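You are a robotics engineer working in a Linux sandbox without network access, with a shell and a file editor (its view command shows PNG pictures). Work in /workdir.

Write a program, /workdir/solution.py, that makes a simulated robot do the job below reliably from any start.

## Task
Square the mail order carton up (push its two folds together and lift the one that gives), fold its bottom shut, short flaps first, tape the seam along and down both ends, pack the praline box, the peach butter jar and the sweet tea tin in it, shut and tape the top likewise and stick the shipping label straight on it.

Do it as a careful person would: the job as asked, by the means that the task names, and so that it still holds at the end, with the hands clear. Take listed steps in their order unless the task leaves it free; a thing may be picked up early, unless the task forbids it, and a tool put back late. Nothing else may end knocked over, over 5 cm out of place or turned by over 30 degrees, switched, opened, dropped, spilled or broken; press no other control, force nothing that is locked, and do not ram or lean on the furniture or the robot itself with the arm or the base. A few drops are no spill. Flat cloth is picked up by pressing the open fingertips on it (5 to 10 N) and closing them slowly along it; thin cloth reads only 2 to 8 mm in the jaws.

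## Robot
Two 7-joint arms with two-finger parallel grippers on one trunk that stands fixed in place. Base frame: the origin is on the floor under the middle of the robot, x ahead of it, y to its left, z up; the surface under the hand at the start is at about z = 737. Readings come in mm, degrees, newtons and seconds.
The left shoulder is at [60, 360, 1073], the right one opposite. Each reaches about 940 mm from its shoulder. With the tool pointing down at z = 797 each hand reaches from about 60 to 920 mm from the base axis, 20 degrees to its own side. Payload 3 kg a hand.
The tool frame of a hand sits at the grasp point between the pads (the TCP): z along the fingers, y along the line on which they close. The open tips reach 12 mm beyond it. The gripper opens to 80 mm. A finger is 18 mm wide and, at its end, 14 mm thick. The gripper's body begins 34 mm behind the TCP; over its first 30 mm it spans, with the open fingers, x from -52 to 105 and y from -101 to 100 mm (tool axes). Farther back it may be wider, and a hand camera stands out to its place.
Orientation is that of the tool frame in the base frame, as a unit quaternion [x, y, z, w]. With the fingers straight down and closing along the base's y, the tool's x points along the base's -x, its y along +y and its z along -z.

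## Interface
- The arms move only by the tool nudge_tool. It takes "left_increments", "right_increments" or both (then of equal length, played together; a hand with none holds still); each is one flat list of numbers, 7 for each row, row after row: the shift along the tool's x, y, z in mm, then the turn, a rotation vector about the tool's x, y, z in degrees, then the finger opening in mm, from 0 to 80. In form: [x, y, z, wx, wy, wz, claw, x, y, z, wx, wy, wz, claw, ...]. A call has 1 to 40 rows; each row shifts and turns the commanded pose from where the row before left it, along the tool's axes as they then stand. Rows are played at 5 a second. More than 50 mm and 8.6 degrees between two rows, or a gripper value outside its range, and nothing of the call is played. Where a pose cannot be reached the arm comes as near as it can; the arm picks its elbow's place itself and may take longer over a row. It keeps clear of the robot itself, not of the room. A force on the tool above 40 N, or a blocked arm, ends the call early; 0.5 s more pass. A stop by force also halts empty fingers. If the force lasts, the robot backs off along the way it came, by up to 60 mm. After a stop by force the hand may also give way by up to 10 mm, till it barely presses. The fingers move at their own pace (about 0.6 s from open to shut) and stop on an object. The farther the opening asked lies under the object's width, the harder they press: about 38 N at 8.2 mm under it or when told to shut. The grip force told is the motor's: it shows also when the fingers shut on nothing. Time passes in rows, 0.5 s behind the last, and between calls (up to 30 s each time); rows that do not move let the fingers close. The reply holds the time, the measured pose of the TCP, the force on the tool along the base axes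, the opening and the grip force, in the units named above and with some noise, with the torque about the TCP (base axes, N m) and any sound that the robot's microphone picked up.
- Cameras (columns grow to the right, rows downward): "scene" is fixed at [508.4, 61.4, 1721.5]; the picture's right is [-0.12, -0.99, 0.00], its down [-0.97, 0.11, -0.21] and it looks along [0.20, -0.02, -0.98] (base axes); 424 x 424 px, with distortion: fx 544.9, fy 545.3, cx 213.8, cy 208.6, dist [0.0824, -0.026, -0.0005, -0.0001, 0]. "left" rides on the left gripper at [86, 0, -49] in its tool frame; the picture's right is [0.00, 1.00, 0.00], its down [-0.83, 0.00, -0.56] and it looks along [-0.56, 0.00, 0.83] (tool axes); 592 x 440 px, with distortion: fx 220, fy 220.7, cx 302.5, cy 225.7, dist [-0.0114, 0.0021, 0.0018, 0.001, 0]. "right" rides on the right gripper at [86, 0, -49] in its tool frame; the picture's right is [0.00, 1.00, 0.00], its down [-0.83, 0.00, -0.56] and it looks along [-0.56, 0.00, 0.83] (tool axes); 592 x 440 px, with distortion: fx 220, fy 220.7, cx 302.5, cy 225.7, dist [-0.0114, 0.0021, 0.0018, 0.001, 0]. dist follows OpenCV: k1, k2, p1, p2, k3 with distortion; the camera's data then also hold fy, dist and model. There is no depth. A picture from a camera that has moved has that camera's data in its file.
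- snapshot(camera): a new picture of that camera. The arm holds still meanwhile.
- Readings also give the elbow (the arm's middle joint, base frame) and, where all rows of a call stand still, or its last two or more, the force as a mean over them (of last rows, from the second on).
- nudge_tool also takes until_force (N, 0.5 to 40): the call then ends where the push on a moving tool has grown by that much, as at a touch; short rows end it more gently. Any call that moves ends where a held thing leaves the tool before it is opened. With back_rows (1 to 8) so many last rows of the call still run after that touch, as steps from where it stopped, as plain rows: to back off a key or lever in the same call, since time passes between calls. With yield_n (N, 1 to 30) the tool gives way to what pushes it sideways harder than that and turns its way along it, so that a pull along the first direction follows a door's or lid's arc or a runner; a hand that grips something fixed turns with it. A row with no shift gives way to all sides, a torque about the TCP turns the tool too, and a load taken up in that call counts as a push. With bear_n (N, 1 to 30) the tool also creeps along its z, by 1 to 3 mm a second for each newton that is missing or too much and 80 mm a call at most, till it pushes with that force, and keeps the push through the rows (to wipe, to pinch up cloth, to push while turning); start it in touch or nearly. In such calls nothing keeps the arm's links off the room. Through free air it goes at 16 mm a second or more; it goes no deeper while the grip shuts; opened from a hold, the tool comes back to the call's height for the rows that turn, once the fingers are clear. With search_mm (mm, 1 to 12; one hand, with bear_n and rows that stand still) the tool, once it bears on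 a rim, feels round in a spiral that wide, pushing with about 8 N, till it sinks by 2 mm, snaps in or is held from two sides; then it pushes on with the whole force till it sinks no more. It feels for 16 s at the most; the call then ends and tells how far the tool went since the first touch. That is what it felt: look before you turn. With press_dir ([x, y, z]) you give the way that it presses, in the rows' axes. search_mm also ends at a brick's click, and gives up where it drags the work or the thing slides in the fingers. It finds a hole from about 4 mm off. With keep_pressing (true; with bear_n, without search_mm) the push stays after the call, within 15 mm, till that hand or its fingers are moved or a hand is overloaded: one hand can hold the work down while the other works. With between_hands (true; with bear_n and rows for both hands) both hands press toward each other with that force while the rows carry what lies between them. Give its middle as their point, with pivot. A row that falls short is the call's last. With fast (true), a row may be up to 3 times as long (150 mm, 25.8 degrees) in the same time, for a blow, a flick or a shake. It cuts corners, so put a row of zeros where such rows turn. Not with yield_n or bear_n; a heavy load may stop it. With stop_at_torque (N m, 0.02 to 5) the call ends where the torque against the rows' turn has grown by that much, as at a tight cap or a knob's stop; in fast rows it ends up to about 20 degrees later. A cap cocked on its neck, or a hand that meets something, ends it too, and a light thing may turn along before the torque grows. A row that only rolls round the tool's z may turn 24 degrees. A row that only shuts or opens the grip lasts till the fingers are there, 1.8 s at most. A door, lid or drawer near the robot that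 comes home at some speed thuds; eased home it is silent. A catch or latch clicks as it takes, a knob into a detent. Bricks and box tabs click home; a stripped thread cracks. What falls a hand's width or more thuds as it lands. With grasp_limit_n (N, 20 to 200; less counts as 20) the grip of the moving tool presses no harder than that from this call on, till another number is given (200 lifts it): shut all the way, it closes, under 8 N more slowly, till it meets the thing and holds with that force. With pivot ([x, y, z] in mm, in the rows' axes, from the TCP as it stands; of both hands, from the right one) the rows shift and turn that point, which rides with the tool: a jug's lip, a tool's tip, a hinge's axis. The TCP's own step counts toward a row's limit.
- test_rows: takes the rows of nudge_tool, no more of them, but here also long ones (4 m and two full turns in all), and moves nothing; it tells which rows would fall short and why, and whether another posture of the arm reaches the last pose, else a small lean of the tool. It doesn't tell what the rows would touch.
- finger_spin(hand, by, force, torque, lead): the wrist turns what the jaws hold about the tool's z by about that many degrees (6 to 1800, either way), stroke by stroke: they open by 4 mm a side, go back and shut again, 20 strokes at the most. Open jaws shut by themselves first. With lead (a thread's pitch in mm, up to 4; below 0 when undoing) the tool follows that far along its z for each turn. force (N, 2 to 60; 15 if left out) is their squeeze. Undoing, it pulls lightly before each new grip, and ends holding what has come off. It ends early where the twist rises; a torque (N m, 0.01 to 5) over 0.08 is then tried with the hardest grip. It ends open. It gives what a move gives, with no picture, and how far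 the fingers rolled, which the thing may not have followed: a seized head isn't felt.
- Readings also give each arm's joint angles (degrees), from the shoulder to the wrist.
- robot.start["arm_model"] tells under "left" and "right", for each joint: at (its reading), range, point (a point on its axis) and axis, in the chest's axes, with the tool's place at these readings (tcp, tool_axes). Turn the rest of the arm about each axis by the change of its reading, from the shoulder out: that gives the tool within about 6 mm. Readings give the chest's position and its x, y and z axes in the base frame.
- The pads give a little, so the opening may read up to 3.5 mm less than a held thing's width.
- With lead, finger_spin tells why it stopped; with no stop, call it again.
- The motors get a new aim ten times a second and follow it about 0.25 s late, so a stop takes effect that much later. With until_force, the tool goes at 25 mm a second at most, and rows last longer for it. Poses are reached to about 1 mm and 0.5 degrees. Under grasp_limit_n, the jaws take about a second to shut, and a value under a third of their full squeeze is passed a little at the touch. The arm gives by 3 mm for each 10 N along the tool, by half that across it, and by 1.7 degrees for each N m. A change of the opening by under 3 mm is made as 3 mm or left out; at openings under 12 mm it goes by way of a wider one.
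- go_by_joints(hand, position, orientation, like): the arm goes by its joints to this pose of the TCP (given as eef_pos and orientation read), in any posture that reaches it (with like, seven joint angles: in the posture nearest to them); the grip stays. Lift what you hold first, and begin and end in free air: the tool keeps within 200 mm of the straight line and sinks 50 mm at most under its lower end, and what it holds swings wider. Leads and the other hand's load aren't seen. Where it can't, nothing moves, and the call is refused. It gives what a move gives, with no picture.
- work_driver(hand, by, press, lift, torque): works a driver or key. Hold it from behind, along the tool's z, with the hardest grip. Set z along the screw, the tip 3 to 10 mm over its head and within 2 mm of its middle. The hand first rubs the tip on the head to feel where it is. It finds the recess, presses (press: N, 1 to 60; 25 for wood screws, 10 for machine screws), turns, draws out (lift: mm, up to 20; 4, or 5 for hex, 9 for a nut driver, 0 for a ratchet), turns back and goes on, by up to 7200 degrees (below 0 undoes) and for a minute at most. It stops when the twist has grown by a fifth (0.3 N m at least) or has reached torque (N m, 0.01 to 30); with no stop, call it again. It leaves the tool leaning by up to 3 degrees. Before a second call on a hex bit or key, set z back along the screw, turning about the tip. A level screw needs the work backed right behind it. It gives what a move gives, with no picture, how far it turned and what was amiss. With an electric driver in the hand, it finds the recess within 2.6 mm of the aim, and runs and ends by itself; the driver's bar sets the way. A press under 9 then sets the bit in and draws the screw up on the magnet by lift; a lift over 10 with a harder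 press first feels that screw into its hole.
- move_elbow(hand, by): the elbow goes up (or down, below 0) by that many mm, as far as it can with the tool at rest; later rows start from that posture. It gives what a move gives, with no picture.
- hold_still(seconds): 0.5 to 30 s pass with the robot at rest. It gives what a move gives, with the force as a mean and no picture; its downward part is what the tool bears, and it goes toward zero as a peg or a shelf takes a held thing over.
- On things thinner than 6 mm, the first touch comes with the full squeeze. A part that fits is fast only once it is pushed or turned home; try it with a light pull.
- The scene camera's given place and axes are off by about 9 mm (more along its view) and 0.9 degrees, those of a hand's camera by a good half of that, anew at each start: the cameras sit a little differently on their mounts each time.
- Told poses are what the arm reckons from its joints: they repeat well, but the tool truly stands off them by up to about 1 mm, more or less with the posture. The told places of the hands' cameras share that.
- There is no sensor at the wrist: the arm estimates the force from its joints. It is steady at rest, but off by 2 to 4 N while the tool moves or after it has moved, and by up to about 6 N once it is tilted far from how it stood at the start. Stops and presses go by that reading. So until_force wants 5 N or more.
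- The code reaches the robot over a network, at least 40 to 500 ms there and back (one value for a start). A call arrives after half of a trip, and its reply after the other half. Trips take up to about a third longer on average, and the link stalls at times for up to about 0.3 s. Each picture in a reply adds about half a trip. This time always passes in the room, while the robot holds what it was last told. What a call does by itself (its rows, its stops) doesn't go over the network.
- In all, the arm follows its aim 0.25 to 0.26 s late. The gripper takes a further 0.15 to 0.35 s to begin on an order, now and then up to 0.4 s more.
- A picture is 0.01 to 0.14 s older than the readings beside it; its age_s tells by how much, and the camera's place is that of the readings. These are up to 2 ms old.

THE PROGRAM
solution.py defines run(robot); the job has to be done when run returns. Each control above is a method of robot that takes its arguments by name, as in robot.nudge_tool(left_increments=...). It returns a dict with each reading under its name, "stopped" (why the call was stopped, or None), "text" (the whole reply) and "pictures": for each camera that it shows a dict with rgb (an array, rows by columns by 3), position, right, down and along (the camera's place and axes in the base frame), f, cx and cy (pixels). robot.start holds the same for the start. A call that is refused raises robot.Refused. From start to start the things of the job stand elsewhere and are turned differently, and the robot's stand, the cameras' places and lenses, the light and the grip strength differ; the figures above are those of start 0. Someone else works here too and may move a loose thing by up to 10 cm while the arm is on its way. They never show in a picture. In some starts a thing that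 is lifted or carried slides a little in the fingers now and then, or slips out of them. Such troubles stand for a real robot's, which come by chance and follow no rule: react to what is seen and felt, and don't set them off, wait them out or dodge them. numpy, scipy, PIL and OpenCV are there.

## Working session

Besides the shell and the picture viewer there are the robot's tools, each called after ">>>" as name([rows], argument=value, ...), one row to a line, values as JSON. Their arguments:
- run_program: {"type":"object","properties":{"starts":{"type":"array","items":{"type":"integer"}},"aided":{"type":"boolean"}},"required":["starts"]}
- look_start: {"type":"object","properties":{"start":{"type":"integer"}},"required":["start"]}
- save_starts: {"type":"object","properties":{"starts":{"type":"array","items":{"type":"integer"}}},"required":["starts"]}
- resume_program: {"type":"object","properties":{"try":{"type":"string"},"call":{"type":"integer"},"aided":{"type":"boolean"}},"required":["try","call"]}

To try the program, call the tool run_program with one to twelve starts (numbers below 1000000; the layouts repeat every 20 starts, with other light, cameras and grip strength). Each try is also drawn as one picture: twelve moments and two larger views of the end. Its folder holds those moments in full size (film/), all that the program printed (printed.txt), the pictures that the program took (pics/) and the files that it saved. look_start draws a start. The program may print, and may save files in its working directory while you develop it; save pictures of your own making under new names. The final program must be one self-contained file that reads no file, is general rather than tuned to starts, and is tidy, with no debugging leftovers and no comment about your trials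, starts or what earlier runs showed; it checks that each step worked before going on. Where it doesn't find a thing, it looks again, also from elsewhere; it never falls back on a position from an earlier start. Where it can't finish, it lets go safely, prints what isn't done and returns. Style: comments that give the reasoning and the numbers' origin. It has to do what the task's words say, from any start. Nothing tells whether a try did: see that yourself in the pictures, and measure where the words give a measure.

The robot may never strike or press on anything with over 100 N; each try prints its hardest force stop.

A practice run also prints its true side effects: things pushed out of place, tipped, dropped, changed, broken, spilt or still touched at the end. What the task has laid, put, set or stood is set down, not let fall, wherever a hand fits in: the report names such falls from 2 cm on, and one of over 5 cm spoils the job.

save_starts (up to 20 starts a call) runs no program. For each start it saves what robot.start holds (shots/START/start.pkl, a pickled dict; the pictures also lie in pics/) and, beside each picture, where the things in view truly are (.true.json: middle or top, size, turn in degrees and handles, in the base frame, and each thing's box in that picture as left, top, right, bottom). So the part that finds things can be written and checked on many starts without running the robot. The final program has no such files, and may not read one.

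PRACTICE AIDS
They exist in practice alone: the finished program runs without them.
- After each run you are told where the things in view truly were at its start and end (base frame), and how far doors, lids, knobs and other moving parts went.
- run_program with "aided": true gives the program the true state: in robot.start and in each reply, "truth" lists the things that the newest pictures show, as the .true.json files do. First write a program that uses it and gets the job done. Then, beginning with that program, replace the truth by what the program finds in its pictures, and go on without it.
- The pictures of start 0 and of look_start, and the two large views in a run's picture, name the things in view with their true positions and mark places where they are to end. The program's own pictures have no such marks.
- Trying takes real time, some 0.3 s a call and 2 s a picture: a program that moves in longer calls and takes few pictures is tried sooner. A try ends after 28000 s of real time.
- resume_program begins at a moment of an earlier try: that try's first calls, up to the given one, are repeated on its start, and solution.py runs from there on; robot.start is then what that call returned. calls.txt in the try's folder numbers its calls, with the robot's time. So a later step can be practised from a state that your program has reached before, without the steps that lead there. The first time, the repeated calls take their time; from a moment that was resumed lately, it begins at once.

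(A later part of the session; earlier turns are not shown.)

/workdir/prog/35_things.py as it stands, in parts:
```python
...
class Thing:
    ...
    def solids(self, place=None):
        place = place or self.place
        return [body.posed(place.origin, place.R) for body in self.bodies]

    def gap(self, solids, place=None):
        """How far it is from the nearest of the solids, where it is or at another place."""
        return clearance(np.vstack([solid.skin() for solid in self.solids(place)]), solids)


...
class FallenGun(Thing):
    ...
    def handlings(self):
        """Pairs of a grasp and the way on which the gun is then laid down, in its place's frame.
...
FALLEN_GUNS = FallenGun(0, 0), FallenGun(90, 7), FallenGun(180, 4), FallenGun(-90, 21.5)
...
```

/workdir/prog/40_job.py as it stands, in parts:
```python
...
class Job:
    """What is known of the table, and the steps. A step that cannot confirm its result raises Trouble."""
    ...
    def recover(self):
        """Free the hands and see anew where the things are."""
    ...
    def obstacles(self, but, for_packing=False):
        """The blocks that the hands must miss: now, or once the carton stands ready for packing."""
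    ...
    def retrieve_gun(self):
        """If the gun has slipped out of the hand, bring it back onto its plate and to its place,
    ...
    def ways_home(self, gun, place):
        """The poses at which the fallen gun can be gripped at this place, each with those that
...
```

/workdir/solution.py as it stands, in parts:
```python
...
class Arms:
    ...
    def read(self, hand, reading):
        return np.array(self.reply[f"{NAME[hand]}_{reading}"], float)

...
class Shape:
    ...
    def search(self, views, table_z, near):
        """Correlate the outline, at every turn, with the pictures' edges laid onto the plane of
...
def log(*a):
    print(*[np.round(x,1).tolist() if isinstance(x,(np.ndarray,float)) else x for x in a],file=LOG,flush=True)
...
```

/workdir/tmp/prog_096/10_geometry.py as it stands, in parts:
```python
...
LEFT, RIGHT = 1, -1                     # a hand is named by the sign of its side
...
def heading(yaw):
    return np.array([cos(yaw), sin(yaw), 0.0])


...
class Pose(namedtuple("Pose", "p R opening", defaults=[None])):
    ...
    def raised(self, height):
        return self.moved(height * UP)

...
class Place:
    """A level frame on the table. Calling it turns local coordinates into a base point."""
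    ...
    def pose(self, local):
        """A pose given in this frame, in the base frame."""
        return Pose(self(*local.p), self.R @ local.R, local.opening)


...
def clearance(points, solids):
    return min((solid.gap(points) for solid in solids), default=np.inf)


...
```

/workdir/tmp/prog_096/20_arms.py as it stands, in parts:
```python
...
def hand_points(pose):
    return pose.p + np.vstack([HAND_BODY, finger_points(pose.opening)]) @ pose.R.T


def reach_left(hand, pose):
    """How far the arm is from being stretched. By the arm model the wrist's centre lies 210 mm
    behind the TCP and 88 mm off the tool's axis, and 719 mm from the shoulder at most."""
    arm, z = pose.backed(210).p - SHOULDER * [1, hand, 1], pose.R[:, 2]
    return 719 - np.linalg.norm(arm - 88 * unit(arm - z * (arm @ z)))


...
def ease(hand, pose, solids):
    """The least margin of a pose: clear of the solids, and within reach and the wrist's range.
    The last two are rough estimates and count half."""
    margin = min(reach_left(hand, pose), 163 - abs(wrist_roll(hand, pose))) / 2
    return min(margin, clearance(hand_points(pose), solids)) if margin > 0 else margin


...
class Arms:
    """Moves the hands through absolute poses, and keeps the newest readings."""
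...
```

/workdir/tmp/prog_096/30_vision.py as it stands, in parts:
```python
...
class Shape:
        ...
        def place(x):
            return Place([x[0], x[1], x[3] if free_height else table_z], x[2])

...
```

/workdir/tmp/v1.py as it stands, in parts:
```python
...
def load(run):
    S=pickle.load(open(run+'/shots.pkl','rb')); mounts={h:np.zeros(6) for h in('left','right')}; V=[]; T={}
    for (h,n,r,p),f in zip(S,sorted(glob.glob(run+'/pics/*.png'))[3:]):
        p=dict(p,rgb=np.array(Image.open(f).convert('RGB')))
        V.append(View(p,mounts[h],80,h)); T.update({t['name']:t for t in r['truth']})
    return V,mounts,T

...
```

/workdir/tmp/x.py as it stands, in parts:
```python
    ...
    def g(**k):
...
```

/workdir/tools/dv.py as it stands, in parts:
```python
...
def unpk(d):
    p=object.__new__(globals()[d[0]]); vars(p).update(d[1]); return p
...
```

>>> run_program(starts=[201,203,206,212,217])

```text
start 201: the program ran to its end; ended at 946 s after 542 calls; force stops 0; side effects: none; picture: runs/100_start201/film.png
truly, at the start (base frame, mm): mail order carton middle [709.0, -55.0, 748.0], turned -94.0 degrees; praline box middle [729.0, 164.0, 767.0], turned -61.0 degrees; mail order carton inside top [665.0, -52.0, 820.0], turned -94.0 degrees; peach butter jar middle [605.0, -369.0, 780.0], turned -84.0 degrees; sweet tea tin middle [617.0, 191.0, 780.0], turned -99.0 degrees; shipping label middle [832.0, 143.0, 822.0], turned -94.0 degrees; mail order carton back bottom flap middle [615.0, -189.0, 757.0], turned to 0.0 degrees (shut 90.0, open 0.0); mail order carton back wall middle [701.0, -194.0, 757.0], turned to 178.0 degrees (shut 90.0, open 0.0); label feeder middle [863.0, 141.0, 784.0], turned -94.0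 degrees; red tape gun middle [739.0, -443.0, 776.0], turned 6.0 degrees; mail order carton back top flap middle [787.0, -200.0, 757.0], turned to 0.0 degrees (shut 90.0, open 0.0); mail order carton left bottom flap middle [629.0, -20.0, 755.0], turned to 0.0 degrees (shut 90.0, open 0.0); mail order carton left wall middle [711.0, -25.0, 755.0], turned to 2.0 degrees (shut 90.0, open 0.0); mail order carton front bottom flap middle [623.0, -49.0, 748.0], turned to 0.0 degrees (shut 90.0, open 0.0); mail order carton left top flap middle [794.0, -30.0, 755.0], turned to 0.0 degrees (shut 90.0, open 0.0); mail order carton front top flap middle [796.0, -60.0, 748.0], turned to 0.0 degrees (shut 90.0, open 0.0)
truly, at the end (base frame, mm): mail order carton middle [628.0, -107.0, 868.0], turned -3.0 degrees; praline box middle [744.0, 257.0, 767.0], turned -121.0 degrees; mail order carton inside top [631.0, -36.0, 913.0], turned -3.0 degrees; peach butter jar middle [590.0, -544.0, 780.0], turned -83.0 degrees; sweet tea tin middle [654.0, 248.0, 780.0], turned -99.0 degrees; shipping label middle [832.0, 143.0, 822.0], turned -94.0 degrees; mail order carton back bottom flap middle [633.0, 0.0, 919.0], turned to 90.3 degrees (shut 90.0, open 0.0); mail order carton left bottom flap middle [565.0, -32.0, 915.0], turned to 89.9 degrees (shut 90.0, open 0.0); mail order carton back wall middle [635.0, 36.0, 868.0], turned to 90.2 degrees (shut 90.0, open 0.0); mail order carton front bottom flap middle [629.0, -72.0, 919.0], turned to 90.3 degrees (shut 90.0, open 0.0); mail order carton right bottom flap middle [697.0, -39.0, 915.0], turned to 89.9 degrees (shut 90.0, open 0.0); mail order carton left wall middle [530.0, -30.0, 868.0], turned to 89.8 degrees (shut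 90.0, open 0.0); mail order carton right wall middle [733.0, -41.0, 868.0], turned to 89.8 degrees (shut 90.0, open 0.0); mail order carton back top flap middle [635.0, 35.0, 782.0], turned to 1.9 degrees (shut 90.0, open 0.0); mail order carton left top flap middle [530.0, -30.0, 786.0], turned to 0.4 degrees (shut 90.0, open 0.0); mail order carton front top flap middle [628.0, -107.0, 782.0], turned to 0.8 degrees (shut 90.0, open 0.0)
truly, parts that move: mail order carton back bottom flap turns from 90 (shut) to 0 (open) degrees: 0 at the start, -3.9 to 90.3 on the way, 90.3 at the end; mail order carton back wall turns from 90 (shut) to 0 (open) degrees: 178 at the start, 45.1 to 178 on the way, 90.2 at the end; mail order carton back top flap turns from 90 (shut) to 0 (open) degrees: 0 at the start, 0 to 8.9 on the way, 1.9 at the end; mail order carton left bottom flap turns from 90 (shut) to 0 (open) degrees: 0 at the start, 0 to 100.5 on the way, 89.9 at the end; mail order carton left wall turns from 90 (shut) to 0 (open) degrees: 2 at the start, 2 to 134.9 on the way, 89.8 at the end; mail order carton front bottom flap turns from 90 (shut) to 0 (open) degrees: 0 at the start, -0.9 to 90.3 on the way, 90.3 at the end; mail order carton left top flap turns from 90 (shut) to 0 (open) degrees: 0 at the start, 0 to 0.4 on the way, 0.4 at the end; mail order carton front top flap turns from 90 (shut) to 0 (open) degrees: 0 at the start, -0.5 to 1.7 on the way, 0.8 at the end
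Trying to tape the bottom: it has slipped out of the right hand.
Trying to tape the bottom: it has slipped out of the right hand.

start 203: the program ran to its end; ended at 967 s after 508 calls; force stops 0; side effects: none; picture: runs/100_start203/film.png
truly, at the start (base frame, mm): mail order carton middle [730.0, 55.0, 748.0], turned -87.0 degrees; praline box middle [730.0, 305.0, 766.0], turned 59.0 degrees; mail order carton inside top [686.0, 52.0, 820.0], turned -87.0 degrees; peach butter jar middle [663.0, -269.0, 779.0], turned -77.0 degrees; sweet tea tin middle [623.0, 329.0, 780.0], turned -46.0 degrees; shipping label middle [829.0, 266.0, 821.0], turned -87.0 degrees; mail order carton back bottom flap middle [652.0, -90.0, 757.0], turned to 0.0 degrees (shut 90.0, open 0.0); mail order carton back wall middle [738.0, -85.0, 757.0], turned to 178.0 degrees (shut 90.0, open 0.0); red tape gun middle [805.0, -328.0, 775.0], turned 13.0 degrees; mail order carton back top flap middle [824.0, -80.0, 757.0], turned to 0.0 degrees (shut 90.0, open 0.0); mail order carton front bottom flap middle [644.0, 50.0, 748.0], turned to 0.0 degrees (shut 90.0, open 0.0); mail order carton left bottom flap middle [646.0, 80.0, 754.0], turned to 0.0 degrees (shut 90.0, open 0.0); mail order carton left wall middle [729.0, 85.0, 754.0], turned to 2.0 degrees (shut 90.0, open 0.0)
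truly, at the end (base frame, mm): mail order carton middle [629.0, -55.0, 868.0], turned -8.0 degrees; praline box middle [734.0, 334.0, 766.0], turned 88.0 degrees; mail order carton inside top [639.0, 16.0, 912.0], turned -8.0 degrees; peach butter jar middle [651.0, -442.0, 779.0], turned -77.0 degrees; sweet tea tin middle [623.0, 329.0, 780.0], turned -46.0 degrees; shipping label middle [829.0, 266.0, 821.0], turned -87.0 degrees; mail order carton back bottom flap middle [644.0, 52.0, 918.0], turned to 90.3 degrees (shut 90.0, open 0.0); mail order carton left bottom flap middle [574.0, 26.0, 915.0], turned to 89.9 degrees (shut 90.0, open 0.0); mail order carton back wall middle [650.0, 87.0, 868.0], turned to 90.1 degrees (shut 90.0, open 0.0); mail order carton front bottom flap middle [634.0, -20.0, 918.0], turned to 90.2 degrees (shut 90.0, open 0.0); mail order carton right bottom flap middle [705.0, 6.0, 915.0], turned to 89.9 degrees (shut 90.0, open 0.0); mail order carton left wall middle [538.0, 31.0, 868.0], turned to 89.9 degrees (shut 90.0, open 0.0); mail order carton right wall middle [740.0, 1.0, 868.0], turned to 89.9 degrees (shut 90.0, open 0.0); mail order carton back top flap middle [649.0, 86.0, 781.0], turned to 1.7 degrees (shut 90.0, open 0.0); mail order carton left top flap middle [539.0, 31.0, 785.0], turned to 0.4 degrees (shut 90.0, open 0.0); mail order carton front top flap middle [629.0, -55.0, 781.0], turned to 0.0 degrees (shut 90.0, open 0.0)
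truly, parts that move: mail order carton back bottom flap turns from 90 (shut) to 0 (open) degrees: 0 at the start, -1.5 to 90.3 on the way, 90.3 at the end; mail order carton back wall turns from 90 (shut) to 0 (open) degrees: 178 at the start, 46.4 to 178 on the way, 90.1 at the end; mail order carton back top flap turns from 90 (shut) to 0 (open) degrees: 0 at the start, 0 to 8.2 on the way, 1.7 at the end; mail order carton front bottom flap turns from 90 (shut) to 0 (open) degrees: 0 at the start, -1.3 to 90.3 on the way, 90.2 at the end; mail order carton left bottom flap turns from 90 (shut) to 0 (open) degrees: 0 at the start, 0 to 102 on the way, 89.9 at the end; mail order carton left wall turns from 90 (shut) to 0 (open) degrees: 2 at the start, 2 to 133.6 on the way, 89.9 at the end; mail order carton left top flap turns from 90 (shut) to 0 (open) degrees: 0 at the start, 0 to 0.4 on the way, 0.4 at the end; mail order carton front top flap turns from 90 (shut) to 0 (open) degrees: 0 at the start, -0.5 to 1.7 on the way, 0 at the end
Trying to tape the bottom: it has slipped out of the right hand.
Trying to tape the bottom: it has slipped out of the right hand.

start 206: the program ran to its end; ended at 1063 s after 502 calls; force stops 0; side effects: none; picture: runs/100_start206/film.png
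truly, at the start (base frame, mm): mail order carton middle [690.0, -88.0, 745.0], turned -108.0 degrees; praline box middle [727.0, 209.0, 763.0], turned -144.0 degrees; mail order carton inside top [647.0, -74.0, 816.0], turned -108.0 degrees; peach butter jar middle [555.0, -423.0, 776.0], turned -94.0 degrees; sweet tea tin middle [622.0, 118.0, 776.0], turned -64.0 degrees; shipping label middle [834.0, 131.0, 818.0], turned -92.0 degrees; mail order carton back bottom flap middle [564.0, -194.0, 754.0], turned to 0.0 degrees (shut 90.0, open 0.0); mail order carton right bottom flap middle [558.0, -224.0, 747.0], turned to -0.0 degrees (shut 90.0, open 0.0); mail order carton back wall middle [646.0, -221.0, 754.0], turned to 178.0 degrees (shut 90.0, open 0.0); mail order carton back top flap middle [728.0, -248.0, 754.0], turned to 0.0 degrees (shut 90.0, open 0.0); mail order carton front bottom flap middle [608.0, -61.0, 745.0], turned to 0.0 degrees (shut 90.0, open 0.0); mail order carton left bottom flap middle [621.0, -34.0, 751.0], turned to 0.0 degrees (shut 90.0, open 0.0); mail order carton left wall middle [699.0, -59.0, 751.0], turned to 2.0 degrees (shut 90.0, open 0.0); mail order carton front top flap middle [772.0, -115.0, 745.0], turned to 0.0 degrees (shut 90.0, open 0.0); mail order carton left top flap middle [777.0, -85.0, 751.0], turned to 0.0 degrees (shut 90.0, open 0.0); label feeder middle [865.0, 130.0, 780.0], turned -92.0 degrees
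truly, at the end (base frame, mm): mail order carton middle [577.0, -111.0, 864.0], turned -8.0 degrees; praline box middle [723.0, 231.0, 763.0], turned -114.0 degrees; mail order carton inside top [587.0, -40.0, 909.0], turned -8.0 degrees; peach butter jar middle [551.0, -460.0, 776.0], turned -94.0 degrees; sweet tea tin middle [617.0, 225.0, 776.0], turned -64.0 degrees; shipping label middle [834.0, 131.0, 818.0], turned -92.0 degrees; mail order carton back bottom flap middle [591.0, -4.0, 915.0], turned to 90.3 degrees (shut 90.0, open 0.0); mail order carton left bottom flap middle [521.0, -31.0, 911.0], turned to 89.9 degrees (shut 90.0, open 0.0); mail order carton back wall middle [596.0, 31.0, 864.0], turned to 90.2 degrees (shut 90.0, open 0.0); mail order carton front bottom flap middle [582.0, -76.0, 915.0], turned to 90.3 degrees (shut 90.0, open 0.0); mail order carton right bottom flap middle [652.0, -49.0, 911.0], turned to 89.9 degrees (shut 90.0, open 0.0); mail order carton left wall middle [486.0, -27.0, 864.0], turned to 89.8 degrees (shut 90.0, open 0.0); mail order carton right wall middle [688.0, -53.0, 864.0], turned to 89.8 degrees (shut 90.0, open 0.0); mail order carton back top flap middle [596.0, 30.0, 778.0], turned to 1.8 degrees (shut 90.0, open 0.0); mail order carton left top flap middle [486.0, -27.0, 782.0], turned to 0.3 degrees (shut 90.0, open 0.0); mail order carton front top flap middle [577.0, -111.0, 778.0], turned to 0.9 degrees (shut 90.0, open 0.0)
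truly, parts that move: mail order carton back bottom flap turns from 90 (shut) to 0 (open) degrees: 0 at the start, -1.5 to 90.3 on the way, 90.3 at the end; mail order carton right bottom flap turns from 90 (shut) to 0 (open) degrees: -0 at the start, -0 to 97.7 on the way, 89.9 at the end; mail order carton back wall turns from 90 (shut) to 0 (open) degrees: 178 at the start, 45.2 to 178 on the way, 90.2 at the end; mail order carton back top flap turns from 90 (shut) to 0 (open) degrees: 0 at the start, -0.2 to 7.4 on the way, 1.8 at the end; mail order carton front bottom flap turns from 90 (shut) to 0 (open) degrees: 0 at the start, -1.5 to 90.3 on the way, 90.3 at the end; mail order carton left bottom flap turns from 90 (shut) to 0 (open) degrees: 0 at the start, 0 to 100.1 on the way, 89.9 at the end; mail order carton left wall turns from 90 (shut) to 0 (open) degrees: 2 at the start, 2 to 134.8 on the way, 89.8 at the end; mail order carton front top flap turns from 90 (shut) to 0 (open) degrees: 0 at the start, -0.5 to 1.5 on the way, 0.9 at the end
Trying to tape the bottom: it has slipped out of the right hand.
Trying to tape the bottom: it has slipped out of the right hand.

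start 212: the program ran to its end; ended at 1144 s after 608 calls; force stops 0; side effects: none; picture: runs/100_start212/film.png
truly, at the start (base frame, mm): mail order carton middle [716.0, -35.0, 733.0], turned -86.0 degrees; praline box middle [690.0, 268.0, 751.0], turned 178.0 degrees; mail order carton inside top [671.0, -38.0, 805.0], turned -86.0 degrees; peach butter jar middle [651.0, -360.0, 764.0], turned -76.0 degrees; sweet tea tin middle [652.0, 172.0, 765.0], turned -172.0 degrees; shipping label middle [812.0, 177.0, 806.0], turned -86.0 degrees; mail order carton back bottom flap middle [638.0, -180.0, 742.0], turned to 0.0 degrees (shut 90.0, open 0.0); mail order carton back wall middle [725.0, -174.0, 742.0], turned to 178.0 degrees (shut 90.0, open 0.0); mail order carton front bottom flap middle [629.0, -40.0, 733.0], turned to 0.0 degrees (shut 90.0, open 0.0); mail order carton left bottom flap middle [631.0, -10.0, 739.0], turned to 0.0 degrees (shut 90.0, open 0.0); mail order carton back top flap middle [811.0, -169.0, 742.0], turned to 0.0 degrees (shut 90.0, open 0.0); mail order carton left wall middle [714.0, -5.0, 739.0], turned to 2.0 degrees (shut 90.0, open 0.0); mail order carton front top flap middle [802.0, -29.0, 733.0], turned to 0.0 degrees (shut 90.0, open 0.0); mail order carton left top flap middle [796.0, 1.0, 739.0], turned to 0.0 degrees (shut 90.0, open 0.0); red tape gun middle [794.0, -417.0, 760.0], turned 14.0 degrees; label feeder middle [843.0, 179.0, 769.0], turned -86.0 degrees
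truly, at the end (base frame, mm): mail order carton middle [624.0, -97.0, 853.0], turned 1.0 degrees; praline box middle [711.0, 290.0, 751.0], turned 179.0 degrees; mail order carton inside top [623.0, -25.0, 897.0], turned 1.0 degrees; peach butter jar middle [662.0, -544.0, 764.0], turned -75.0 degrees; sweet tea tin middle [596.0, 223.0, 765.0], turned -173.0 degrees; shipping label middle [812.0, 177.0, 806.0], turned -86.0 degrees; mail order carton back bottom flap middle [622.0, 11.0, 903.0], turned to 90.3 degrees (shut 90.0, open 0.0); mail order carton left bottom flap middle [556.0, -27.0, 900.0], turned to 89.9 degrees (shut 90.0, open 0.0); mail order carton back wall middle [621.0, 46.0, 853.0], turned to 90.1 degrees (shut 90.0, open 0.0); mail order carton right bottom flap middle [689.0, -24.0, 900.0], turned to 89.9 degrees (shut 90.0, open 0.0); mail order carton front bottom flap middle [623.0, -62.0, 903.0], turned to 90.3 degrees (shut 90.0, open 0.0); mail order carton left wall middle [521.0, -27.0, 853.0], turned to 89.9 degrees (shut 90.0, open 0.0); mail order carton right wall middle [724.0, -23.0, 853.0], turned to 89.9 degrees (shut 90.0, open 0.0); mail order carton back top flap middle [621.0, 45.0, 767.0], turned to 2.0 degrees (shut 90.0, open 0.0); mail order carton left top flap middle [521.0, -27.0, 770.0], turned to 0.3 degrees (shut 90.0, open 0.0); mail order carton front top flap middle [624.0, -97.0, 767.0], turned to 0.7 degrees (shut 90.0, open 0.0)
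truly, parts that move: mail order carton back bottom flap turns from 90 (shut) to 0 (open) degrees: 0 at the start, -3.6 to 90.3 on the way, 90.3 at the end; mail order carton back wall turns from 90 (shut) to 0 (open) degrees: 178 at the start, 45 to 178 on the way, 90.1 at the end; mail order carton front bottom flap turns from 90 (shut) to 0 (open) degrees: 0 at the start, -1.5 to 90.3 on the way, 90.3 at the end; mail order carton left bottom flap turns from 90 (shut) to 0 (open) degrees: 0 at the start, 0 to 99.3 on the way, 89.9 at the end; mail order carton back top flap turns from 90 (shut) to 0 (open) degrees: 0 at the start, -0.2 to 9 on the way, 2 at the end; mail order carton left wall turns from 90 (shut) to 0 (open) degrees: 2 at the start, 2 to 135 on the way, 89.9 at the end; mail order carton front top flap turns from 90 (shut) to 0 (open) degrees: 0 at the start, -0.4 to 2.1 on the way, 0.7 at the end; mail order carton left top flap turns from 90 (shut) to 0 (open) degrees: 0 at the start, 0 to 0.3 on the way, 0.3 at the end
Trying to tape the bottom: it has slipped out of the right hand.
Trying to tape the bottom: it has slipped out of the right hand.
Trying to tape the bottom: it has slipped out of the right hand.

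start 217: the program ran to its end; ended at 1078 s after 566 calls; force stops 0; side effects: mo gun on the floor; picture: runs/100_start217/film.png
truly, at the start (base frame, mm): mail order carton middle [698.0, -83.0, 741.0], turned -91.0 degrees; praline box middle [693.0, 197.0, 759.0], turned -124.0 degrees; mail order carton inside top [654.0, -82.0, 813.0], turned -91.0 degrees; peach butter jar middle [627.0, -370.0, 772.0], turned -78.0 degrees; sweet tea tin middle [593.0, 98.0, 773.0], turned -79.0 degrees; shipping label middle [837.0, 99.0, 814.0], turned -94.0 degrees; mail order carton back bottom flap middle [611.0, -222.0, 750.0], turned to 0.0 degrees (shut 90.0, open 0.0); mail order carton left bottom flap middle [616.0, -52.0, 747.0], turned to 0.0 degrees (shut 90.0, open 0.0); mail order carton front bottom flap middle [612.0, -82.0, 741.0], turned to 0.0 degrees (shut 90.0, open 0.0); mail order carton left wall middle [699.0, -53.0, 747.0], turned to 2.0 degrees (shut 90.0, open 0.0); mail order carton back wall middle [697.0, -223.0, 750.0], turned to 178.0 degrees (shut 90.0, open 0.0); mail order carton left top flap middle [781.0, -54.0, 747.0], turned to 0.0 degrees (shut 90.0, open 0.0); label feeder middle [868.0, 97.0, 777.0], turned -94.0 degrees; mail order carton back top flap middle [783.0, -224.0, 750.0], turned to 0.0 degrees (shut 90.0, open 0.0)
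truly, at the end (base frame, mm): mail order carton middle [602.0, -114.0, 861.0], turned -8.0 degrees; praline box middle [693.0, 197.0, 759.0], turned -124.0 degrees; mail order carton inside top [612.0, -43.0, 905.0], turned -8.0 degrees; sweet tea tin middle [601.0, 212.0, 773.0], turned -80.0 degrees; shipping label middle [837.0, 99.0, 814.0], turned -94.0 degrees; mail order carton front bottom flap middle [606.0, -86.0, 934.0], turned to 51.8 degrees (shut 90.0, open 0.0); mail order carton back bottom flap middle [619.0, 0.0, 934.0], turned to 51.7 degrees (shut 90.0, open 0.0); mail order carton left bottom flap middle [547.0, -34.0, 909.0], turned to 87.0 degrees (shut 90.0, open 0.0); mail order carton back wall middle [623.0, 28.0, 861.0], turned to 90.2 degrees (shut 90.0, open 0.0); mail order carton left wall middle [512.0, -29.0, 861.0], turned to 89.8 degrees (shut 90.0, open 0.0); mail order carton right bottom flap middle [678.0, -52.0, 909.0], turned to 87.0 degrees (shut 90.0, open 0.0); mail order carton front top flap middle [602.0, -114.0, 774.0], turned to 0.8 degrees (shut 90.0, open 0.0); mail order carton right wall middle [713.0, -57.0, 861.0], turned to 89.8 degrees (shut 90.0, open 0.0); mail order carton back top flap middle [623.0, 27.0, 774.0], turned to 1.5 degrees (shut 90.0, open 0.0); mail order carton left top flap middle [512.0, -29.0, 778.0], turned to 0.2 degrees (shut 90.0, open 0.0); mail order carton right top flap middle [713.0, -57.0, 778.0], turned to -0.0 degrees (shut 90.0, open 0.0)
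truly, parts that move: mail order carton back bottom flap turns from 90 (shut) to 0 (open) degrees: 0 at the start, -1.4 to 90.3 on the way, 51.7 at the end; mail order carton left bottom flap turns from 90 (shut) to 0 (open) degrees: 0 at the start, 0 to 101.1 on the way, 87 at the end; mail order carton front bottom flap turns from 90 (shut) to 0 (open) degrees: 0 at the start, -1.5 to 90.3 on the way, 51.8 at the end; mail order carton left wall turns from 90 (shut) to 0 (open) degrees: 2 at the start, 2 to 135 on the way, 89.8 at the end; mail order carton back wall turns from 90 (shut) to 0 (open) degrees: 178 at the start, 45 to 178 on the way, 90.2 at the end; mail order carton left top flap turns from 90 (shut) to 0 (open) degrees: 0 at the start, 0 to 0.2 on the way, 0.2 at the end; mail order carton back top flap turns from 90 (shut) to 0 (open) degrees: 0 at the start, -0.3 to 9.4 on the way, 1.5 at the end; mail order carton front top flap turns from 90 (shut) to 0 (open) degrees: 0 at the start, -0.5 to 1.6 on the way, 0.8 at the end
Trying to tape the bottom: it has slipped out of the right hand.
Trying to tape the bottom: the tape gun cannot be found.
Trying to tape the bottom: the tape gun cannot be found.
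Trying to tape the bottom: the tape gun cannot be found.
Trying to tape the bottom: the tape gun cannot be found.
```

```bash
cd /workdir && for s in 201 203 206 212 217; do echo "-- $s"; grep -E "== (DROP|TROUBLE|DONE|GAVE)|FIT shape.* s0\.[3-9]|slide_gun_free:2004|TAPE|stopped" runs/100_start$s/log.txt | grep -v "put_down\|as much as was asked" | sed -E "s/\['.*//; s/FIT shape \[[0-9, ]*\]//; s/  [0-9.]+s$//" | cut -c1-110 | uniq; done; grep -B3 "== TROUBLE" runs/100_start212/log.txt | cut -c1-200 | sed -n 5,10p
```

```text
-- 201
   [704.9, -125.1, 748.0] -4.3 s0.41
   [542.3, -175.6, 748.0] -3.4 s0.76
   [672.9, -125.1, 748.0] -3.3 s0.42
   [705.1, -124.1, 747.7] -4.3 s0.41
   [550.5, -42.1, 747.7] -3.4 s0.79
== DROP 9
== TROUBLE Trouble('it has slipped out of the right hand') 
   [739.5, 259.7, 747.7] 59.7 s0.38
   [766.3, -449.7, 747.7] 13.0 s0.58
== DROP 16
== TROUBLE Trouble('it has slipped out of the right hand') 
   [739.7, 260.0, 747.7] 59.7 s0.37
   [769.8, -400.8, 747.7] 11.2 s0.62
   [747.1, -444.0, 747.7] 6.7 s0.59
  TAPE [100, 101] [0.9, 0.92, 0.76, 0.8]
== DONE
-- 203
   [732.1, -15.3, 746.4] 3.5 s0.47
   [582.2, -153.7, 746.4] 3.1 s0.83
   [734.5, -14.8, 746.4] 2.8 s0.46
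== DROP 13
== TROUBLE Trouble('it has slipped out of the right hand') 
   [730.5, 334.7, 746.4] 88.4 s0.42
   [631.0, 321.5, 746.4] 133.8 s0.40
   [747.6, -298.0, 746.4] 369.0 s0.60
   [803.7, -327.9, 746.4] 373.8 s0.60
== DROP 19
== TROUBLE Trouble('it has slipped out of the right hand') 
   [730.5, 333.9, 746.4] 88.4 s0.42
   [631.0, 321.4, 746.4] 133.8 s0.39
   [656.5, -286.5, 746.4] -4.9 s0.57
   [804.1, -327.6, 746.4] 13.5 s0.60
  TAPE [84, 85] [0.92, 0.97, 0.89, 0.89]
== DONE
-- 206
   [668.8, -155.1, 744.4] -18.6 s0.41
   [530.4, 53.9, 744.4] -5.5 s0.72
   [668.8, -153.0, 744.4] -18.7 s0.33
== DROP 14
== TROUBLE Trouble('it has slipped out of the right hand') 
   [720.5, 232.9, 744.4] 66.6 s0.46
   [622.9, 216.1, 744.4] 116.0 s0.38
   [703.8, -416.5, 744.4] 341.3 s0.61
   [773.9, -470.0, 744.4] 357.2 s0.62
== DROP 7
== TROUBLE Trouble('it has slipped out of the right hand') 
   [720.4, 233.1, 744.4] 66.6 s0.45
   [623.1, 216.0, 744.4] 115.9 s0.38
   [763.6, -479.4, 744.4] -2.8 s0.62
  TAPE [84, 85] [0.9, 0.95, 0.81, 0.86]
== DONE
-- 212
   [720.3, -104.4, 732.7] 3.2 s0.43
   [557.6, -50.7, 732.7] 3.7 s0.76
   [721.7, -104.0, 732.7] 3.7 s0.44
== DROP 18
== TROUBLE Trouble('it has slipped out of the right hand') 
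   [710.6, 293.5, 732.7] -1.4 s0.43
   [596.4, 220.1, 732.7] 183.2 s0.30
   [719.9, -337.9, 732.7] 23.0 s0.61
   [796.9, -416.9, 732.7] 14.2 s0.60
== DROP 11
== TROUBLE Trouble('it has slipped out of the right hand') 
   [710.6, 293.5, 732.7] -1.2 s0.44
   [596.4, 220.2, 732.7] 183.1 s0.31
   [765.2, -412.4, 732.7] 31.9 s0.60
#424 bring_gun_home:2021 nu t795 l[-1,0,-1]F[0,0,-2]w80 r[1,1,-263]F[0,1,0]w7  {'stopped': 'stopped in row 8 (
== TROUBLE Trouble('it has slipped out of the right hand') 
   [710.6, 293.5, 732.7] -1.4 s0.43
   [666.7, -521.0, 732.7] 118.3 s0.31
   [596.0, 220.4, 732.7] 182.6 s0.30
   [762.0, -428.3, 732.7] 27.5 s0.59
   [796.7, -417.0, 732.7] 14.6 s0.60
  TAPE [101, 102] [0.91, 0.97, 0.88, 0.86]
== DONE
-- 217
   [696.0, -151.7, 739.0] -0.1 s0.48
   [527.8, 27.2, 739.0] -4.9 s0.85
   [700.5, -151.5, 739.0] 0.4 s0.49
== DROP 22
== TROUBLE Trouble('it has slipped out of the right hand') 
   [689.4, 199.3, 739.0] 56.7 s0.42
== TROUBLE Trouble('the tape gun cannot be found') 
   [689.4, 199.3, 739.0] 57.1 s0.41
== TROUBLE Trouble('the tape gun cannot be found') 
   [689.5, 199.0, 739.0] 56.6 s0.41
== TROUBLE Trouble('the tape gun cannot be found') 
   [689.6, 199.1, 739.0] 56.3 s0.41
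== TROUBLE Trouble('the tape gun cannot be found') 
== GAVE UP tape the bottom
--
== DROP 11
#337 take_gun:1945 nu t655 l[0,-2,8]F[-1,-1,15]w51 r[-32,-322,-217]F[2,1,2]w27  {'heard': 'thud'}
#338 take_gun:1945 nu t657 l[0,-2,8]F[-1,-1,15]w51 r[-32,-321,-217]F[2,1,2]w0  
== TROUBLE Trouble('it has slipped out of the right hand') ['tape:1910', 'take_gun:1945', 'move:330', 'call:297']
--
```

```bash
cd /workdir && export OMP_NUM_THREADS=1 && python - <<'E'
import glob,re
for f in sorted(glob.glob('runs/0[789]*/log.txt')+glob.glob('runs/100*/log.txt')):
    L=open(f).read().split('\n'); out=[]; i=0
    while i<len(L)-3:
        if all('FIT shape' in L[i+k] for k in range(4)) and len({L[i+k].split(']')[0] for k in range(4)})==1:
            s=[float(re.search(r' s(-?[\d.]+)',L[i+k])[1]) for k in range(4)]; k=s.index(max(s))
            if max(s)>.3: out.append((0,90,180,-90)[k])
            i+=4
        else: i+=1
    if any(out): print(f,L[0][:40],out)
E
grep -n "def PRE" -A4 runs/08[0-2]*/solution.py runs/089*/solution.py | cut -c1-220
```

```text
runs/073_start200/log.txt == STAGE 8 tape call 204 [90]
runs/074_start200/log.txt == STAGE 8 tape call 204 [90, 0]
runs/075_start211/log.txt == STAGE 8 tape call 236 [180, 180]
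runs/079_start201/log.txt == STAGE 0 survey call 0 [90, 90, 90, 90]
runs/080_start211/log.txt == STAGE 8 practise call 187 [0, 0, 0, 0, 0, 180, 180, 0, 0, 0, 0, 0, 0, 0, 0, 180, 180, 180, 180, 180, 180, 0, 0, 0, 0, 0, 0]
runs/081_start212/solution.py:2434:def PRE(job): job.recover()
--
runs/082_start212/solution.py:2434:def PRE(job): job.recover()
--
runs/089_start217/solution.py:2447:def PRE(job):
runs/089_start217/solution.py-2448-    a=job.arms; R=a.robot; a.aim[RIGHT]=a.aim[RIGHT].opened(0); a.held[RIGHT]=22
runs/089_start217/solution.py-2449-    home=job.over(job.gun_home.pose(GUN_GRIP).opened(0))
runs/089_start217/solution.py-2450-    def st(m): log('==',m,a.read(RIGHT,'eef_pos'),a.read(RIGHT,'joint angles'),a.reaches(RIGHT,rolling_over(RIGHT,a.aim[RIGHT],home)))
runs/089_start217/solution.py-2451-    def t(m,f):
```

```bash
cd /workdir && export OMP_NUM_THREADS=1 && cat tools/build.py | head -40; cat tools/mkstate.py | head -30; for r in 074_start200 075_start211; do grep -A4 "def PRE" runs/$r/solution.py | cut -c1-200; head -3 runs/$r/calls.txt; done; ls runs/07[01]_start200/*.pkl runs/07[01]_start211/*.pkl
```

```text
"""build.py [final] [last=N] [cheat=1] [resume=RUN:STAGE]"""
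import sys,glob,pickle,zlib,base64
A=dict(a.split('=') if '=' in a else (a,1) for a in sys.argv[1:])
src=''.join(open(f).read() for f in sorted(glob.glob('/workdir/prog/[0-9]*.py')))
if 'final' not in A:
    R=None
    if 'resume' in A:
        run,st=A['resume'].split(':'); s=pickle.load(open(f'/workdir/runs/{run}/dev.pkl','rb'))['stages'][int(st)]; s=(s[0]+(s[0]>8 and int(run[:3])<=80),*s[1:]); print('resume',run,'call',s[1]); R=base64.b64encode(zlib.compress(pickle.dumps(s))).decode()
    src+=open('/workdir/prog/dev.py').read()+f"MOCK=None; LAST={A.get('last',99)}; CHEAT={A.get('cheat',0)}; RESUME={R!r}\n"
    if 'extra' in A: src+=open(A['extra']).read()
open('/workdir/solution.py','w').write(src)
"""mkstate.py RUN STAGE CALL : make a dev.pkl for a run of the final build"""
exec(open('/workdir/tools/dv.py').read())
r=Final(sys.argv[1]); stage,call=map(int,sys.argv[2:4]); V=[r.view(i) for i in sorted(r.files)[:10]]
Arms.__init__=lambda s,r:None; j=Job(None); j.table_z=r.z; j.flat=FLAT_CARTON.find(V,r.z)[0]; j.edge=TABLE_EDGE.find(V,r.z)[0]
for t in j.on_table: j.locate(t,V)
j.map_table(V); j.clear_spot=lambda:0; j.make_room(); j.gun_home=j.gun.place if stage>=8 else None
if stage>5: j.box=Carton(j.spot,BOTTOM_UP if stage<10 else UPRIGHT,SPREAD if stage==12 else (87,87,50,50))
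j.tube=Tube(j.spot,90) if stage>2 else None
pk=lambda p:None if p is None else (type(p).__name__,dict(vars(p)))
things=('praline','jar','tin','gun','label'); places=('flat','edge','spot','tube','box','gun_home')
st=dict(z=r.z,bare=j.bare,mounts=r.mounts,on=sys.argv[4].split(',') if sys.argv[4:] else list(things) if stage<13 else ['gun','label'],**{k:pk(getattr(j,k)) for k in places},**{k:pk(getattr(j,k).place) for k in things})
pickle.dump(dict(stages={100+stage:(stage,call,st)}),open(r.dir+'/dev.pkl','wb'))
def PRE(job):
    job.gun_astray=True; job.recover(); job.retrieve_gun(); raise KeyboardInterrupt
1 1.8 s nudge_tool
2 2.9 s hold_still
3 3.0 s snapshot
def PRE(job):
    job.gun_astray=True; job.recover(); job.retrieve_gun(); raise KeyboardInterrupt
1 1.9 s nudge_tool
2 3.1 s hold_still
3 3.4 s snapshot
runs/070_start200/cal.pkl
runs/071_start211/cal.pkl
runs/071_start211/dev.pkl
```

```bash
cd /workdir && export OMP_NUM_THREADS=1 && cat > tmp/pre6.py <<'E'
def PRE(job):
    job.gun_astray=True; job.recover(); job.retrieve_gun(); raise KeyboardInterrupt
E
python tools/mkstate.py 070_start200 8 204 && python tools/build.py resume=070_start200:108 extra=tmp/pre6.py
```

```text
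resume 070_start200 call 204
```

>>> resume_program(try="070_start200", call=204)

```text
start 200: the program ran to its end; ended at 504 s after 76 calls; force stops 0; side effects: none; picture: runs/101_start200/film.png
truly, at the start (base frame, mm): praline box middle [664.0, 274.0, 767.0], turned -36.0 degrees; mail order carton inside top [691.0, 16.0, 821.0], turned -108.0 degrees; peach butter jar middle [596.0, -358.0, 780.0], turned -73.0 degrees; sweet tea tin middle [669.0, 162.0, 781.0], turned 84.0 degrees; shipping label middle [783.0, 249.0, 822.0], turned -105.0 degrees; mail order carton back bottom flap middle [609.0, -105.0, 758.0], turned to 0.0 degrees (shut 90.0, open 0.0); mail order carton right bottom flap middle [604.0, -135.0, 751.0], turned to -0.0 degrees (shut 90.0, open 0.0); mail order carton back wall middle [691.0, -131.0, 758.0], turned to 178.0 degrees (shut 90.0, open 0.0); mail order carton front bottom flap middle [651.0, 28.0, 749.0], turned to 0.0 degrees (shut 90.0, open 0.0); mail order carton left bottom flap middle [664.0, 56.0, 755.0], turned to 0.0 degrees (shut 90.0, open 0.0); mail order carton back top flap middle [774.0, -157.0, 758.0], turned to 0.0 degrees (shut 90.0, open 0.0); mail order carton left wall middle [743.0, 31.0, 755.0], turned to 2.0 degrees (shut 90.0, open 0.0); mail order carton front top flap middle [816.0, -24.0, 749.0], turned to 0.0 degrees (shut 90.0, open 0.0); mail order carton left top flap middle [821.0, 6.0, 755.0], turned to 0.0 degrees (shut 90.0, open 0.0); red tape gun middle [757.0, -391.0, 776.0], turned 30.0 degrees
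truly, at the end (base frame, mm): mail order carton middle [636.0, -80.0, 869.0], turned -8.0 degrees; praline box middle [663.0, 267.0, 767.0], turned -5.0 degrees; mail order carton inside top [646.0, -9.0, 913.0], turned -8.0 degrees; peach butter jar middle [586.0, -420.0, 780.0], turned -73.0 degrees; sweet tea tin middle [700.0, 355.0, 781.0], turned 84.0 degrees; shipping label middle [783.0, 249.0, 822.0], turned -105.0 degrees; mail order carton back bottom flap middle [653.0, 34.0, 941.0], turned to 51.7 degrees (shut 90.0, open 0.0); mail order carton left bottom flap middle [581.0, 0.0, 917.0], turned to 87.1 degrees (shut 90.0, open 0.0); mail order carton back wall middle [656.0, 62.0, 869.0], turned to 90.4 degrees (shut 90.0, open 0.0); mail order carton left wall middle [545.0, 5.0, 869.0], turned to 89.6 degrees (shut 90.0, open 0.0); mail order carton front bottom flap middle [640.0, -53.0, 941.0], turned to 51.8 degrees (shut 90.0, open 0.0); mail order carton right bottom flap middle [712.0, -18.0, 917.0], turned to 87.1 degrees (shut 90.0, open 0.0); mail order carton back top flap middle [656.0, 61.0, 782.0], turned to 1.2 degrees (shut 90.0, open 0.0); mail order carton right wall middle [747.0, -23.0, 869.0], turned to 89.6 degrees (shut 90.0, open 0.0); mail order carton left top flap middle [546.0, 5.0, 786.0], turned to 0.3 degrees (shut 90.0, open 0.0); mail order carton front top flap middle [636.0, -80.0, 782.0], turned to 0.9 degrees (shut 90.0, open 0.0)
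truly, parts that move: mail order carton back bottom flap turns from 90 (shut) to 0 (open) degrees: 0 at the start, -2.3 to 90.3 on the way, 51.7 at the end; mail order carton right bottom flap turns from 90 (shut) to 0 (open) degrees: -0 at the start, -0 to 99.9 on the way, 87.1 at the end; mail order carton back wall turns from 90 (shut) to 0 (open) degrees: 178 at the start, 45 to 178 on the way, 90.4 at the end; mail order carton front bottom flap turns from 90 (shut) to 0 (open) degrees: 0 at the start, -1.5 to 90.3 on the way, 51.8 at the end; mail order carton left bottom flap turns from 90 (shut) to 0 (open) degrees: 0 at the start, 0 to 99.9 on the way, 87.1 at the end; mail order carton back top flap turns from 90 (shut) to 0 (open) degrees: 0 at the start, 0 to 2.7 on the way, 1.2 at the end; mail order carton left wall turns from 90 (shut) to 0 (open) degrees: 2 at the start, 2 to 135 on the way, 89.6 at the end; mail order carton front top flap turns from 90 (shut) to 0 (open) degrees: 0 at the start, -0.2 to 1.8 on the way, 0.9 at the end
```

```bash
cd /workdir && export OMP_NUM_THREADS=1 && grep -E "==|FIT shape.* s0\.[3-9]|bring_gun|slide_gun|put_down" runs/101_start200/log.txt | sed -E 's/ l\[[^w]*w80//' | cut -c1-130; python tools/mkstate.py 071_start211 8 236 && python tools/build.py resume=071_start211:108 extra=tmp/pre6.py
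```

```text
== STAGE 8 tape call 204
  FIT shape [2, 3, 4] [663.3, 271.4, 747.5] 174.5 s0.41  1.3s
  FIT shape [8, 9, 10] [648.8, 269.3, 747.5] 174.9 s0.34  2.3s
  FIT shape [11, 12, 13] [867.5, -7.9, 747.5] 251.6 s0.54  3.1s
== FAILED Trouble('the tape gun has fallen where the hand cannot get at it') ['PRE:2503', 'retrieve_gun:1976', 'bring_gun_home:201
resume 071_start211 call 236
```

>>> resume_program(try="071_start211", call=236)

```text
start 211: the program ran to its end; ended at 642 s after 83 calls; force stops 0; side effects: none; picture: runs/102_start211/film.png
truly, at the start (base frame, mm): mail order carton middle [681.0, 27.0, 745.0], turned -93.0 degrees; praline box middle [756.0, 266.0, 764.0], turned 66.0 degrees; mail order carton inside top [636.0, 30.0, 817.0], turned -93.0 degrees; peach butter jar middle [665.0, -250.0, 777.0], turned -52.0 degrees; sweet tea tin middle [643.0, 231.0, 777.0], turned 11.0 degrees; shipping label middle [870.0, 201.0, 819.0], turned -121.0 degrees; mail order carton back bottom flap middle [586.0, -107.0, 754.0], turned to 0.0 degrees (shut 90.0, open 0.0); mail order carton back wall middle [673.0, -112.0, 754.0], turned to 178.0 degrees (shut 90.0, open 0.0); mail order carton front bottom flap middle [595.0, 32.0, 745.0], turned to 0.0 degrees (shut 90.0, open 0.0); mail order carton back top flap middle [759.0, -117.0, 754.0], turned to 0.0 degrees (shut 90.0, open 0.0); mail order carton left bottom flap middle [600.0, 62.0, 752.0], turned to 0.0 degrees (shut 90.0, open 0.0); mail order carton left wall middle [683.0, 57.0, 752.0], turned to 2.0 degrees (shut 90.0, open 0.0); mail order carton front top flap middle [767.0, 22.0, 745.0], turned to 0.0 degrees (shut 90.0, open 0.0); mail order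 carton left top flap middle [765.0, 52.0, 752.0], turned to 0.0 degrees (shut 90.0, open 0.0); red tape gun middle [760.0, -377.0, 773.0], turned 7.0 degrees; label feeder middle [897.0, 185.0, 781.0], turned -121.0 degrees
truly, at the end (base frame, mm): mail order carton middle [641.0, -73.0, 865.0], turned -3.0 degrees; praline box middle [758.0, 276.0, 764.0], turned 66.0 degrees; mail order carton inside top [645.0, -2.0, 910.0], turned -3.0 degrees; peach butter jar middle [566.0, -457.0, 777.0], turned -52.0 degrees; sweet tea tin middle [652.0, 273.0, 777.0], turned 11.0 degrees; shipping label middle [870.0, 201.0, 819.0], turned -121.0 degrees; mail order carton front bottom flap middle [643.0, -45.0, 938.0], turned to 51.5 degrees (shut 90.0, open 0.0); mail order carton right bottom flap middle [711.0, -5.0, 914.0], turned to 86.9 degrees (shut 90.0, open 0.0); mail order carton back bottom flap middle [647.0, 42.0, 938.0], turned to 51.5 degrees (shut 90.0, open 0.0); mail order carton left bottom flap middle [579.0, 1.0, 914.0], turned to 86.9 degrees (shut 90.0, open 0.0); mail order carton right wall middle [746.0, -6.0, 865.0], turned to 89.9 degrees (shut 90.0, open 0.0); mail order carton back wall middle [648.0, 70.0, 865.0], turned to 90.1 degrees (shut 90.0, open 0.0); red tape gun middle [576.0, -226.0, 785.0], turned 13.0 degrees; mail order carton left wall middle [543.0, 3.0, 865.0], turned to 89.9 degrees (shut 90.0, open 0.0); mail order carton front top flap middle [642.0, -73.0, 779.0], turned to 1.2 degrees (shut 90.0, open 0.0); mail order carton right top flap middle [746.0, -6.0, 783.0], turned to 0.3 degrees (shut 90.0, open 0.0)
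truly, parts that move: mail order carton back bottom flap turns from 90 (shut) to 0 (open) degrees: 0 at the start, -1.5 to 90.3 on the way, 51.5 at the end; mail order carton back wall turns from 90 (shut) to 0 (open) degrees: 178 at the start, 45.4 to 178 on the way, 90.1 at the end; mail order carton front bottom flap turns from 90 (shut) to 0 (open) degrees: 0 at the start, -0.9 to 90.3 on the way, 51.5 at the end; mail order carton back top flap turns from 90 (shut) to 0 (open) degrees: 0 at the start, 0 to 3 on the way, 1.3 at the end; mail order carton left bottom flap turns from 90 (shut) to 0 (open) degrees: 0 at the start, 0 to 101.4 on the way, 86.9 at the end; mail order carton left wall turns from 90 (shut) to 0 (open) degrees: 2 at the start, 2 to 134.6 on the way, 89.9 at the end; mail order carton front top flap turns from 90 (shut) to 0 (open) degrees: 0 at the start, -0.1 to 1.8 on the way, 1.2 at the end; mail order carton left top flap turns from 90 (shut) to 0 (open) degrees: 0 at the start, 0 to 0.4 on the way, 0.4 at the end
```

```bash
cd /workdir && export OMP_NUM_THREADS=1 && grep -E "==|FIT shape.* s0\.[3-9]|bring_gun|slide_gun|put_down|close_on" runs/102_start211/log.txt | sed -E 's/ l\[[^w]*w80//' | cut -c1-170; echo; grep -E "==|FIT shape.* s0\.[3-9]" runs/075_start211/log.txt | cut -c1-120;  cat > tmp/g2.py <<'E'
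exec(open('/workdir/tools/dv.py').read())
def job_of(run):
    st=pickle.load(open(f'/workdir/runs/{run}/dev.pkl','rb'))['stages'][108][2]
    Arms.__init__=lambda s,r:None; j=Job(None); j.table_z=st['z']
    for k in ('flat','edge','spot','tube','box','gun_home'): setattr(j,k,unpk(st[k]))
    for k in ('praline','jar','tin','gun','label'): getattr(j,k).place=unpk(st[k])
    return j
if __name__=='__main__':
  j=job_of('070_start200'); g=FALLEN_GUNS[1]; g.place=Place([867.5,-7.9,747.5],251.6); S=j.obstacles(j.gun); out=[]
  for grasp,lay in g.handlings():
    s=g.place.pose(grasp); e=ease(RIGHT,s,S)
    if e>0: out.append((round(grasp.p[0]),round(e),round(clearance(hand_points(s),g.solids())),round(reach_left(RIGHT,s.raised(340))),round(min(reach_left(RIGHT,j.gun_home.pose(p)) for p in lay))))
  print(out); print([(d,[round(g.gap(S,Place(g.place.origin+k*heading(d),g.place.yaw))) for k in (0,30,60,90,120,150)],[any(j.ways_home(g,Place(g.place.origin+k*heading(d),g.place.yaw))) for k in (90,150,210)]) for d in (245,270,300)])
E
python tmp/g2.py
```

```text
== STAGE 8 tape call 236
  FIT shape [2, 3, 4] [754.0, 277.3, 744.5] 66.4 s0.47  1.2s
  FIT shape [8, 9, 10] [660.6, 273.3, 744.5] 9.6 s0.35  2.9s
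  FIT shape [11, 12, 13] [786.5, -110.1, 744.5] 22.2 s0.36  3.9s
  FIT shape [11, 12, 13] [806.9, -163.5, 744.5] 22.1 s0.53  3.6s
#316 close_on:1407 nu t629 r[-2,0,0]F[0,-1,-1]w54  
#317 close_on:1407 nu t633 r[-3,0,0]F[1,-2,0]w54  
#318 close_on:1408 nu t635 r[-3,-1,2]F[-1,-2,3]w37  
#319 bring_gun_home:2021 nu t642 r[-4,57,-20]F[1,-2,-2]w29  {'stopped': 'stopped in row 33 (right hand): the held thing left the tool; the commanded pose is now the measu
== FAILED Trouble('it has slipped out of the right hand') ['PRE:2503', 'retrieve_gun:1976', 'bring_gun_home:2021', 'move:330', 'call:297']

== STAGE 8 tape call 236
  FIT shape [10, 11, 12] [784.1, -111.4, 744.5] 21.9 s0.35  1.6s
  FIT shape [10, 11, 12] [806.7, -163.5, 744.5] 22.1 s0.53  1.6s
  FIT shape [13] [808.6, -162.1, 744.5] 21.7 s0.53  0.6s
  FIT shape [14] [806.3, -162.7, 744.5] 22.2 s0.46  0.6s
== FAILED Unreachable('the right hand cannot get there') ['PRE:2360', 'retrieve_gun:1838', 'bring_gun_home:1866', 'take:
[]
[(245, [13, 10, 6, 3, -1, 3], [False, False, False]), (270, [13, 23, 32, 41, 51, 60], [False, False, False]), (300, [13, 36, 58, 80, 103, 125], [False, False, False])]
```

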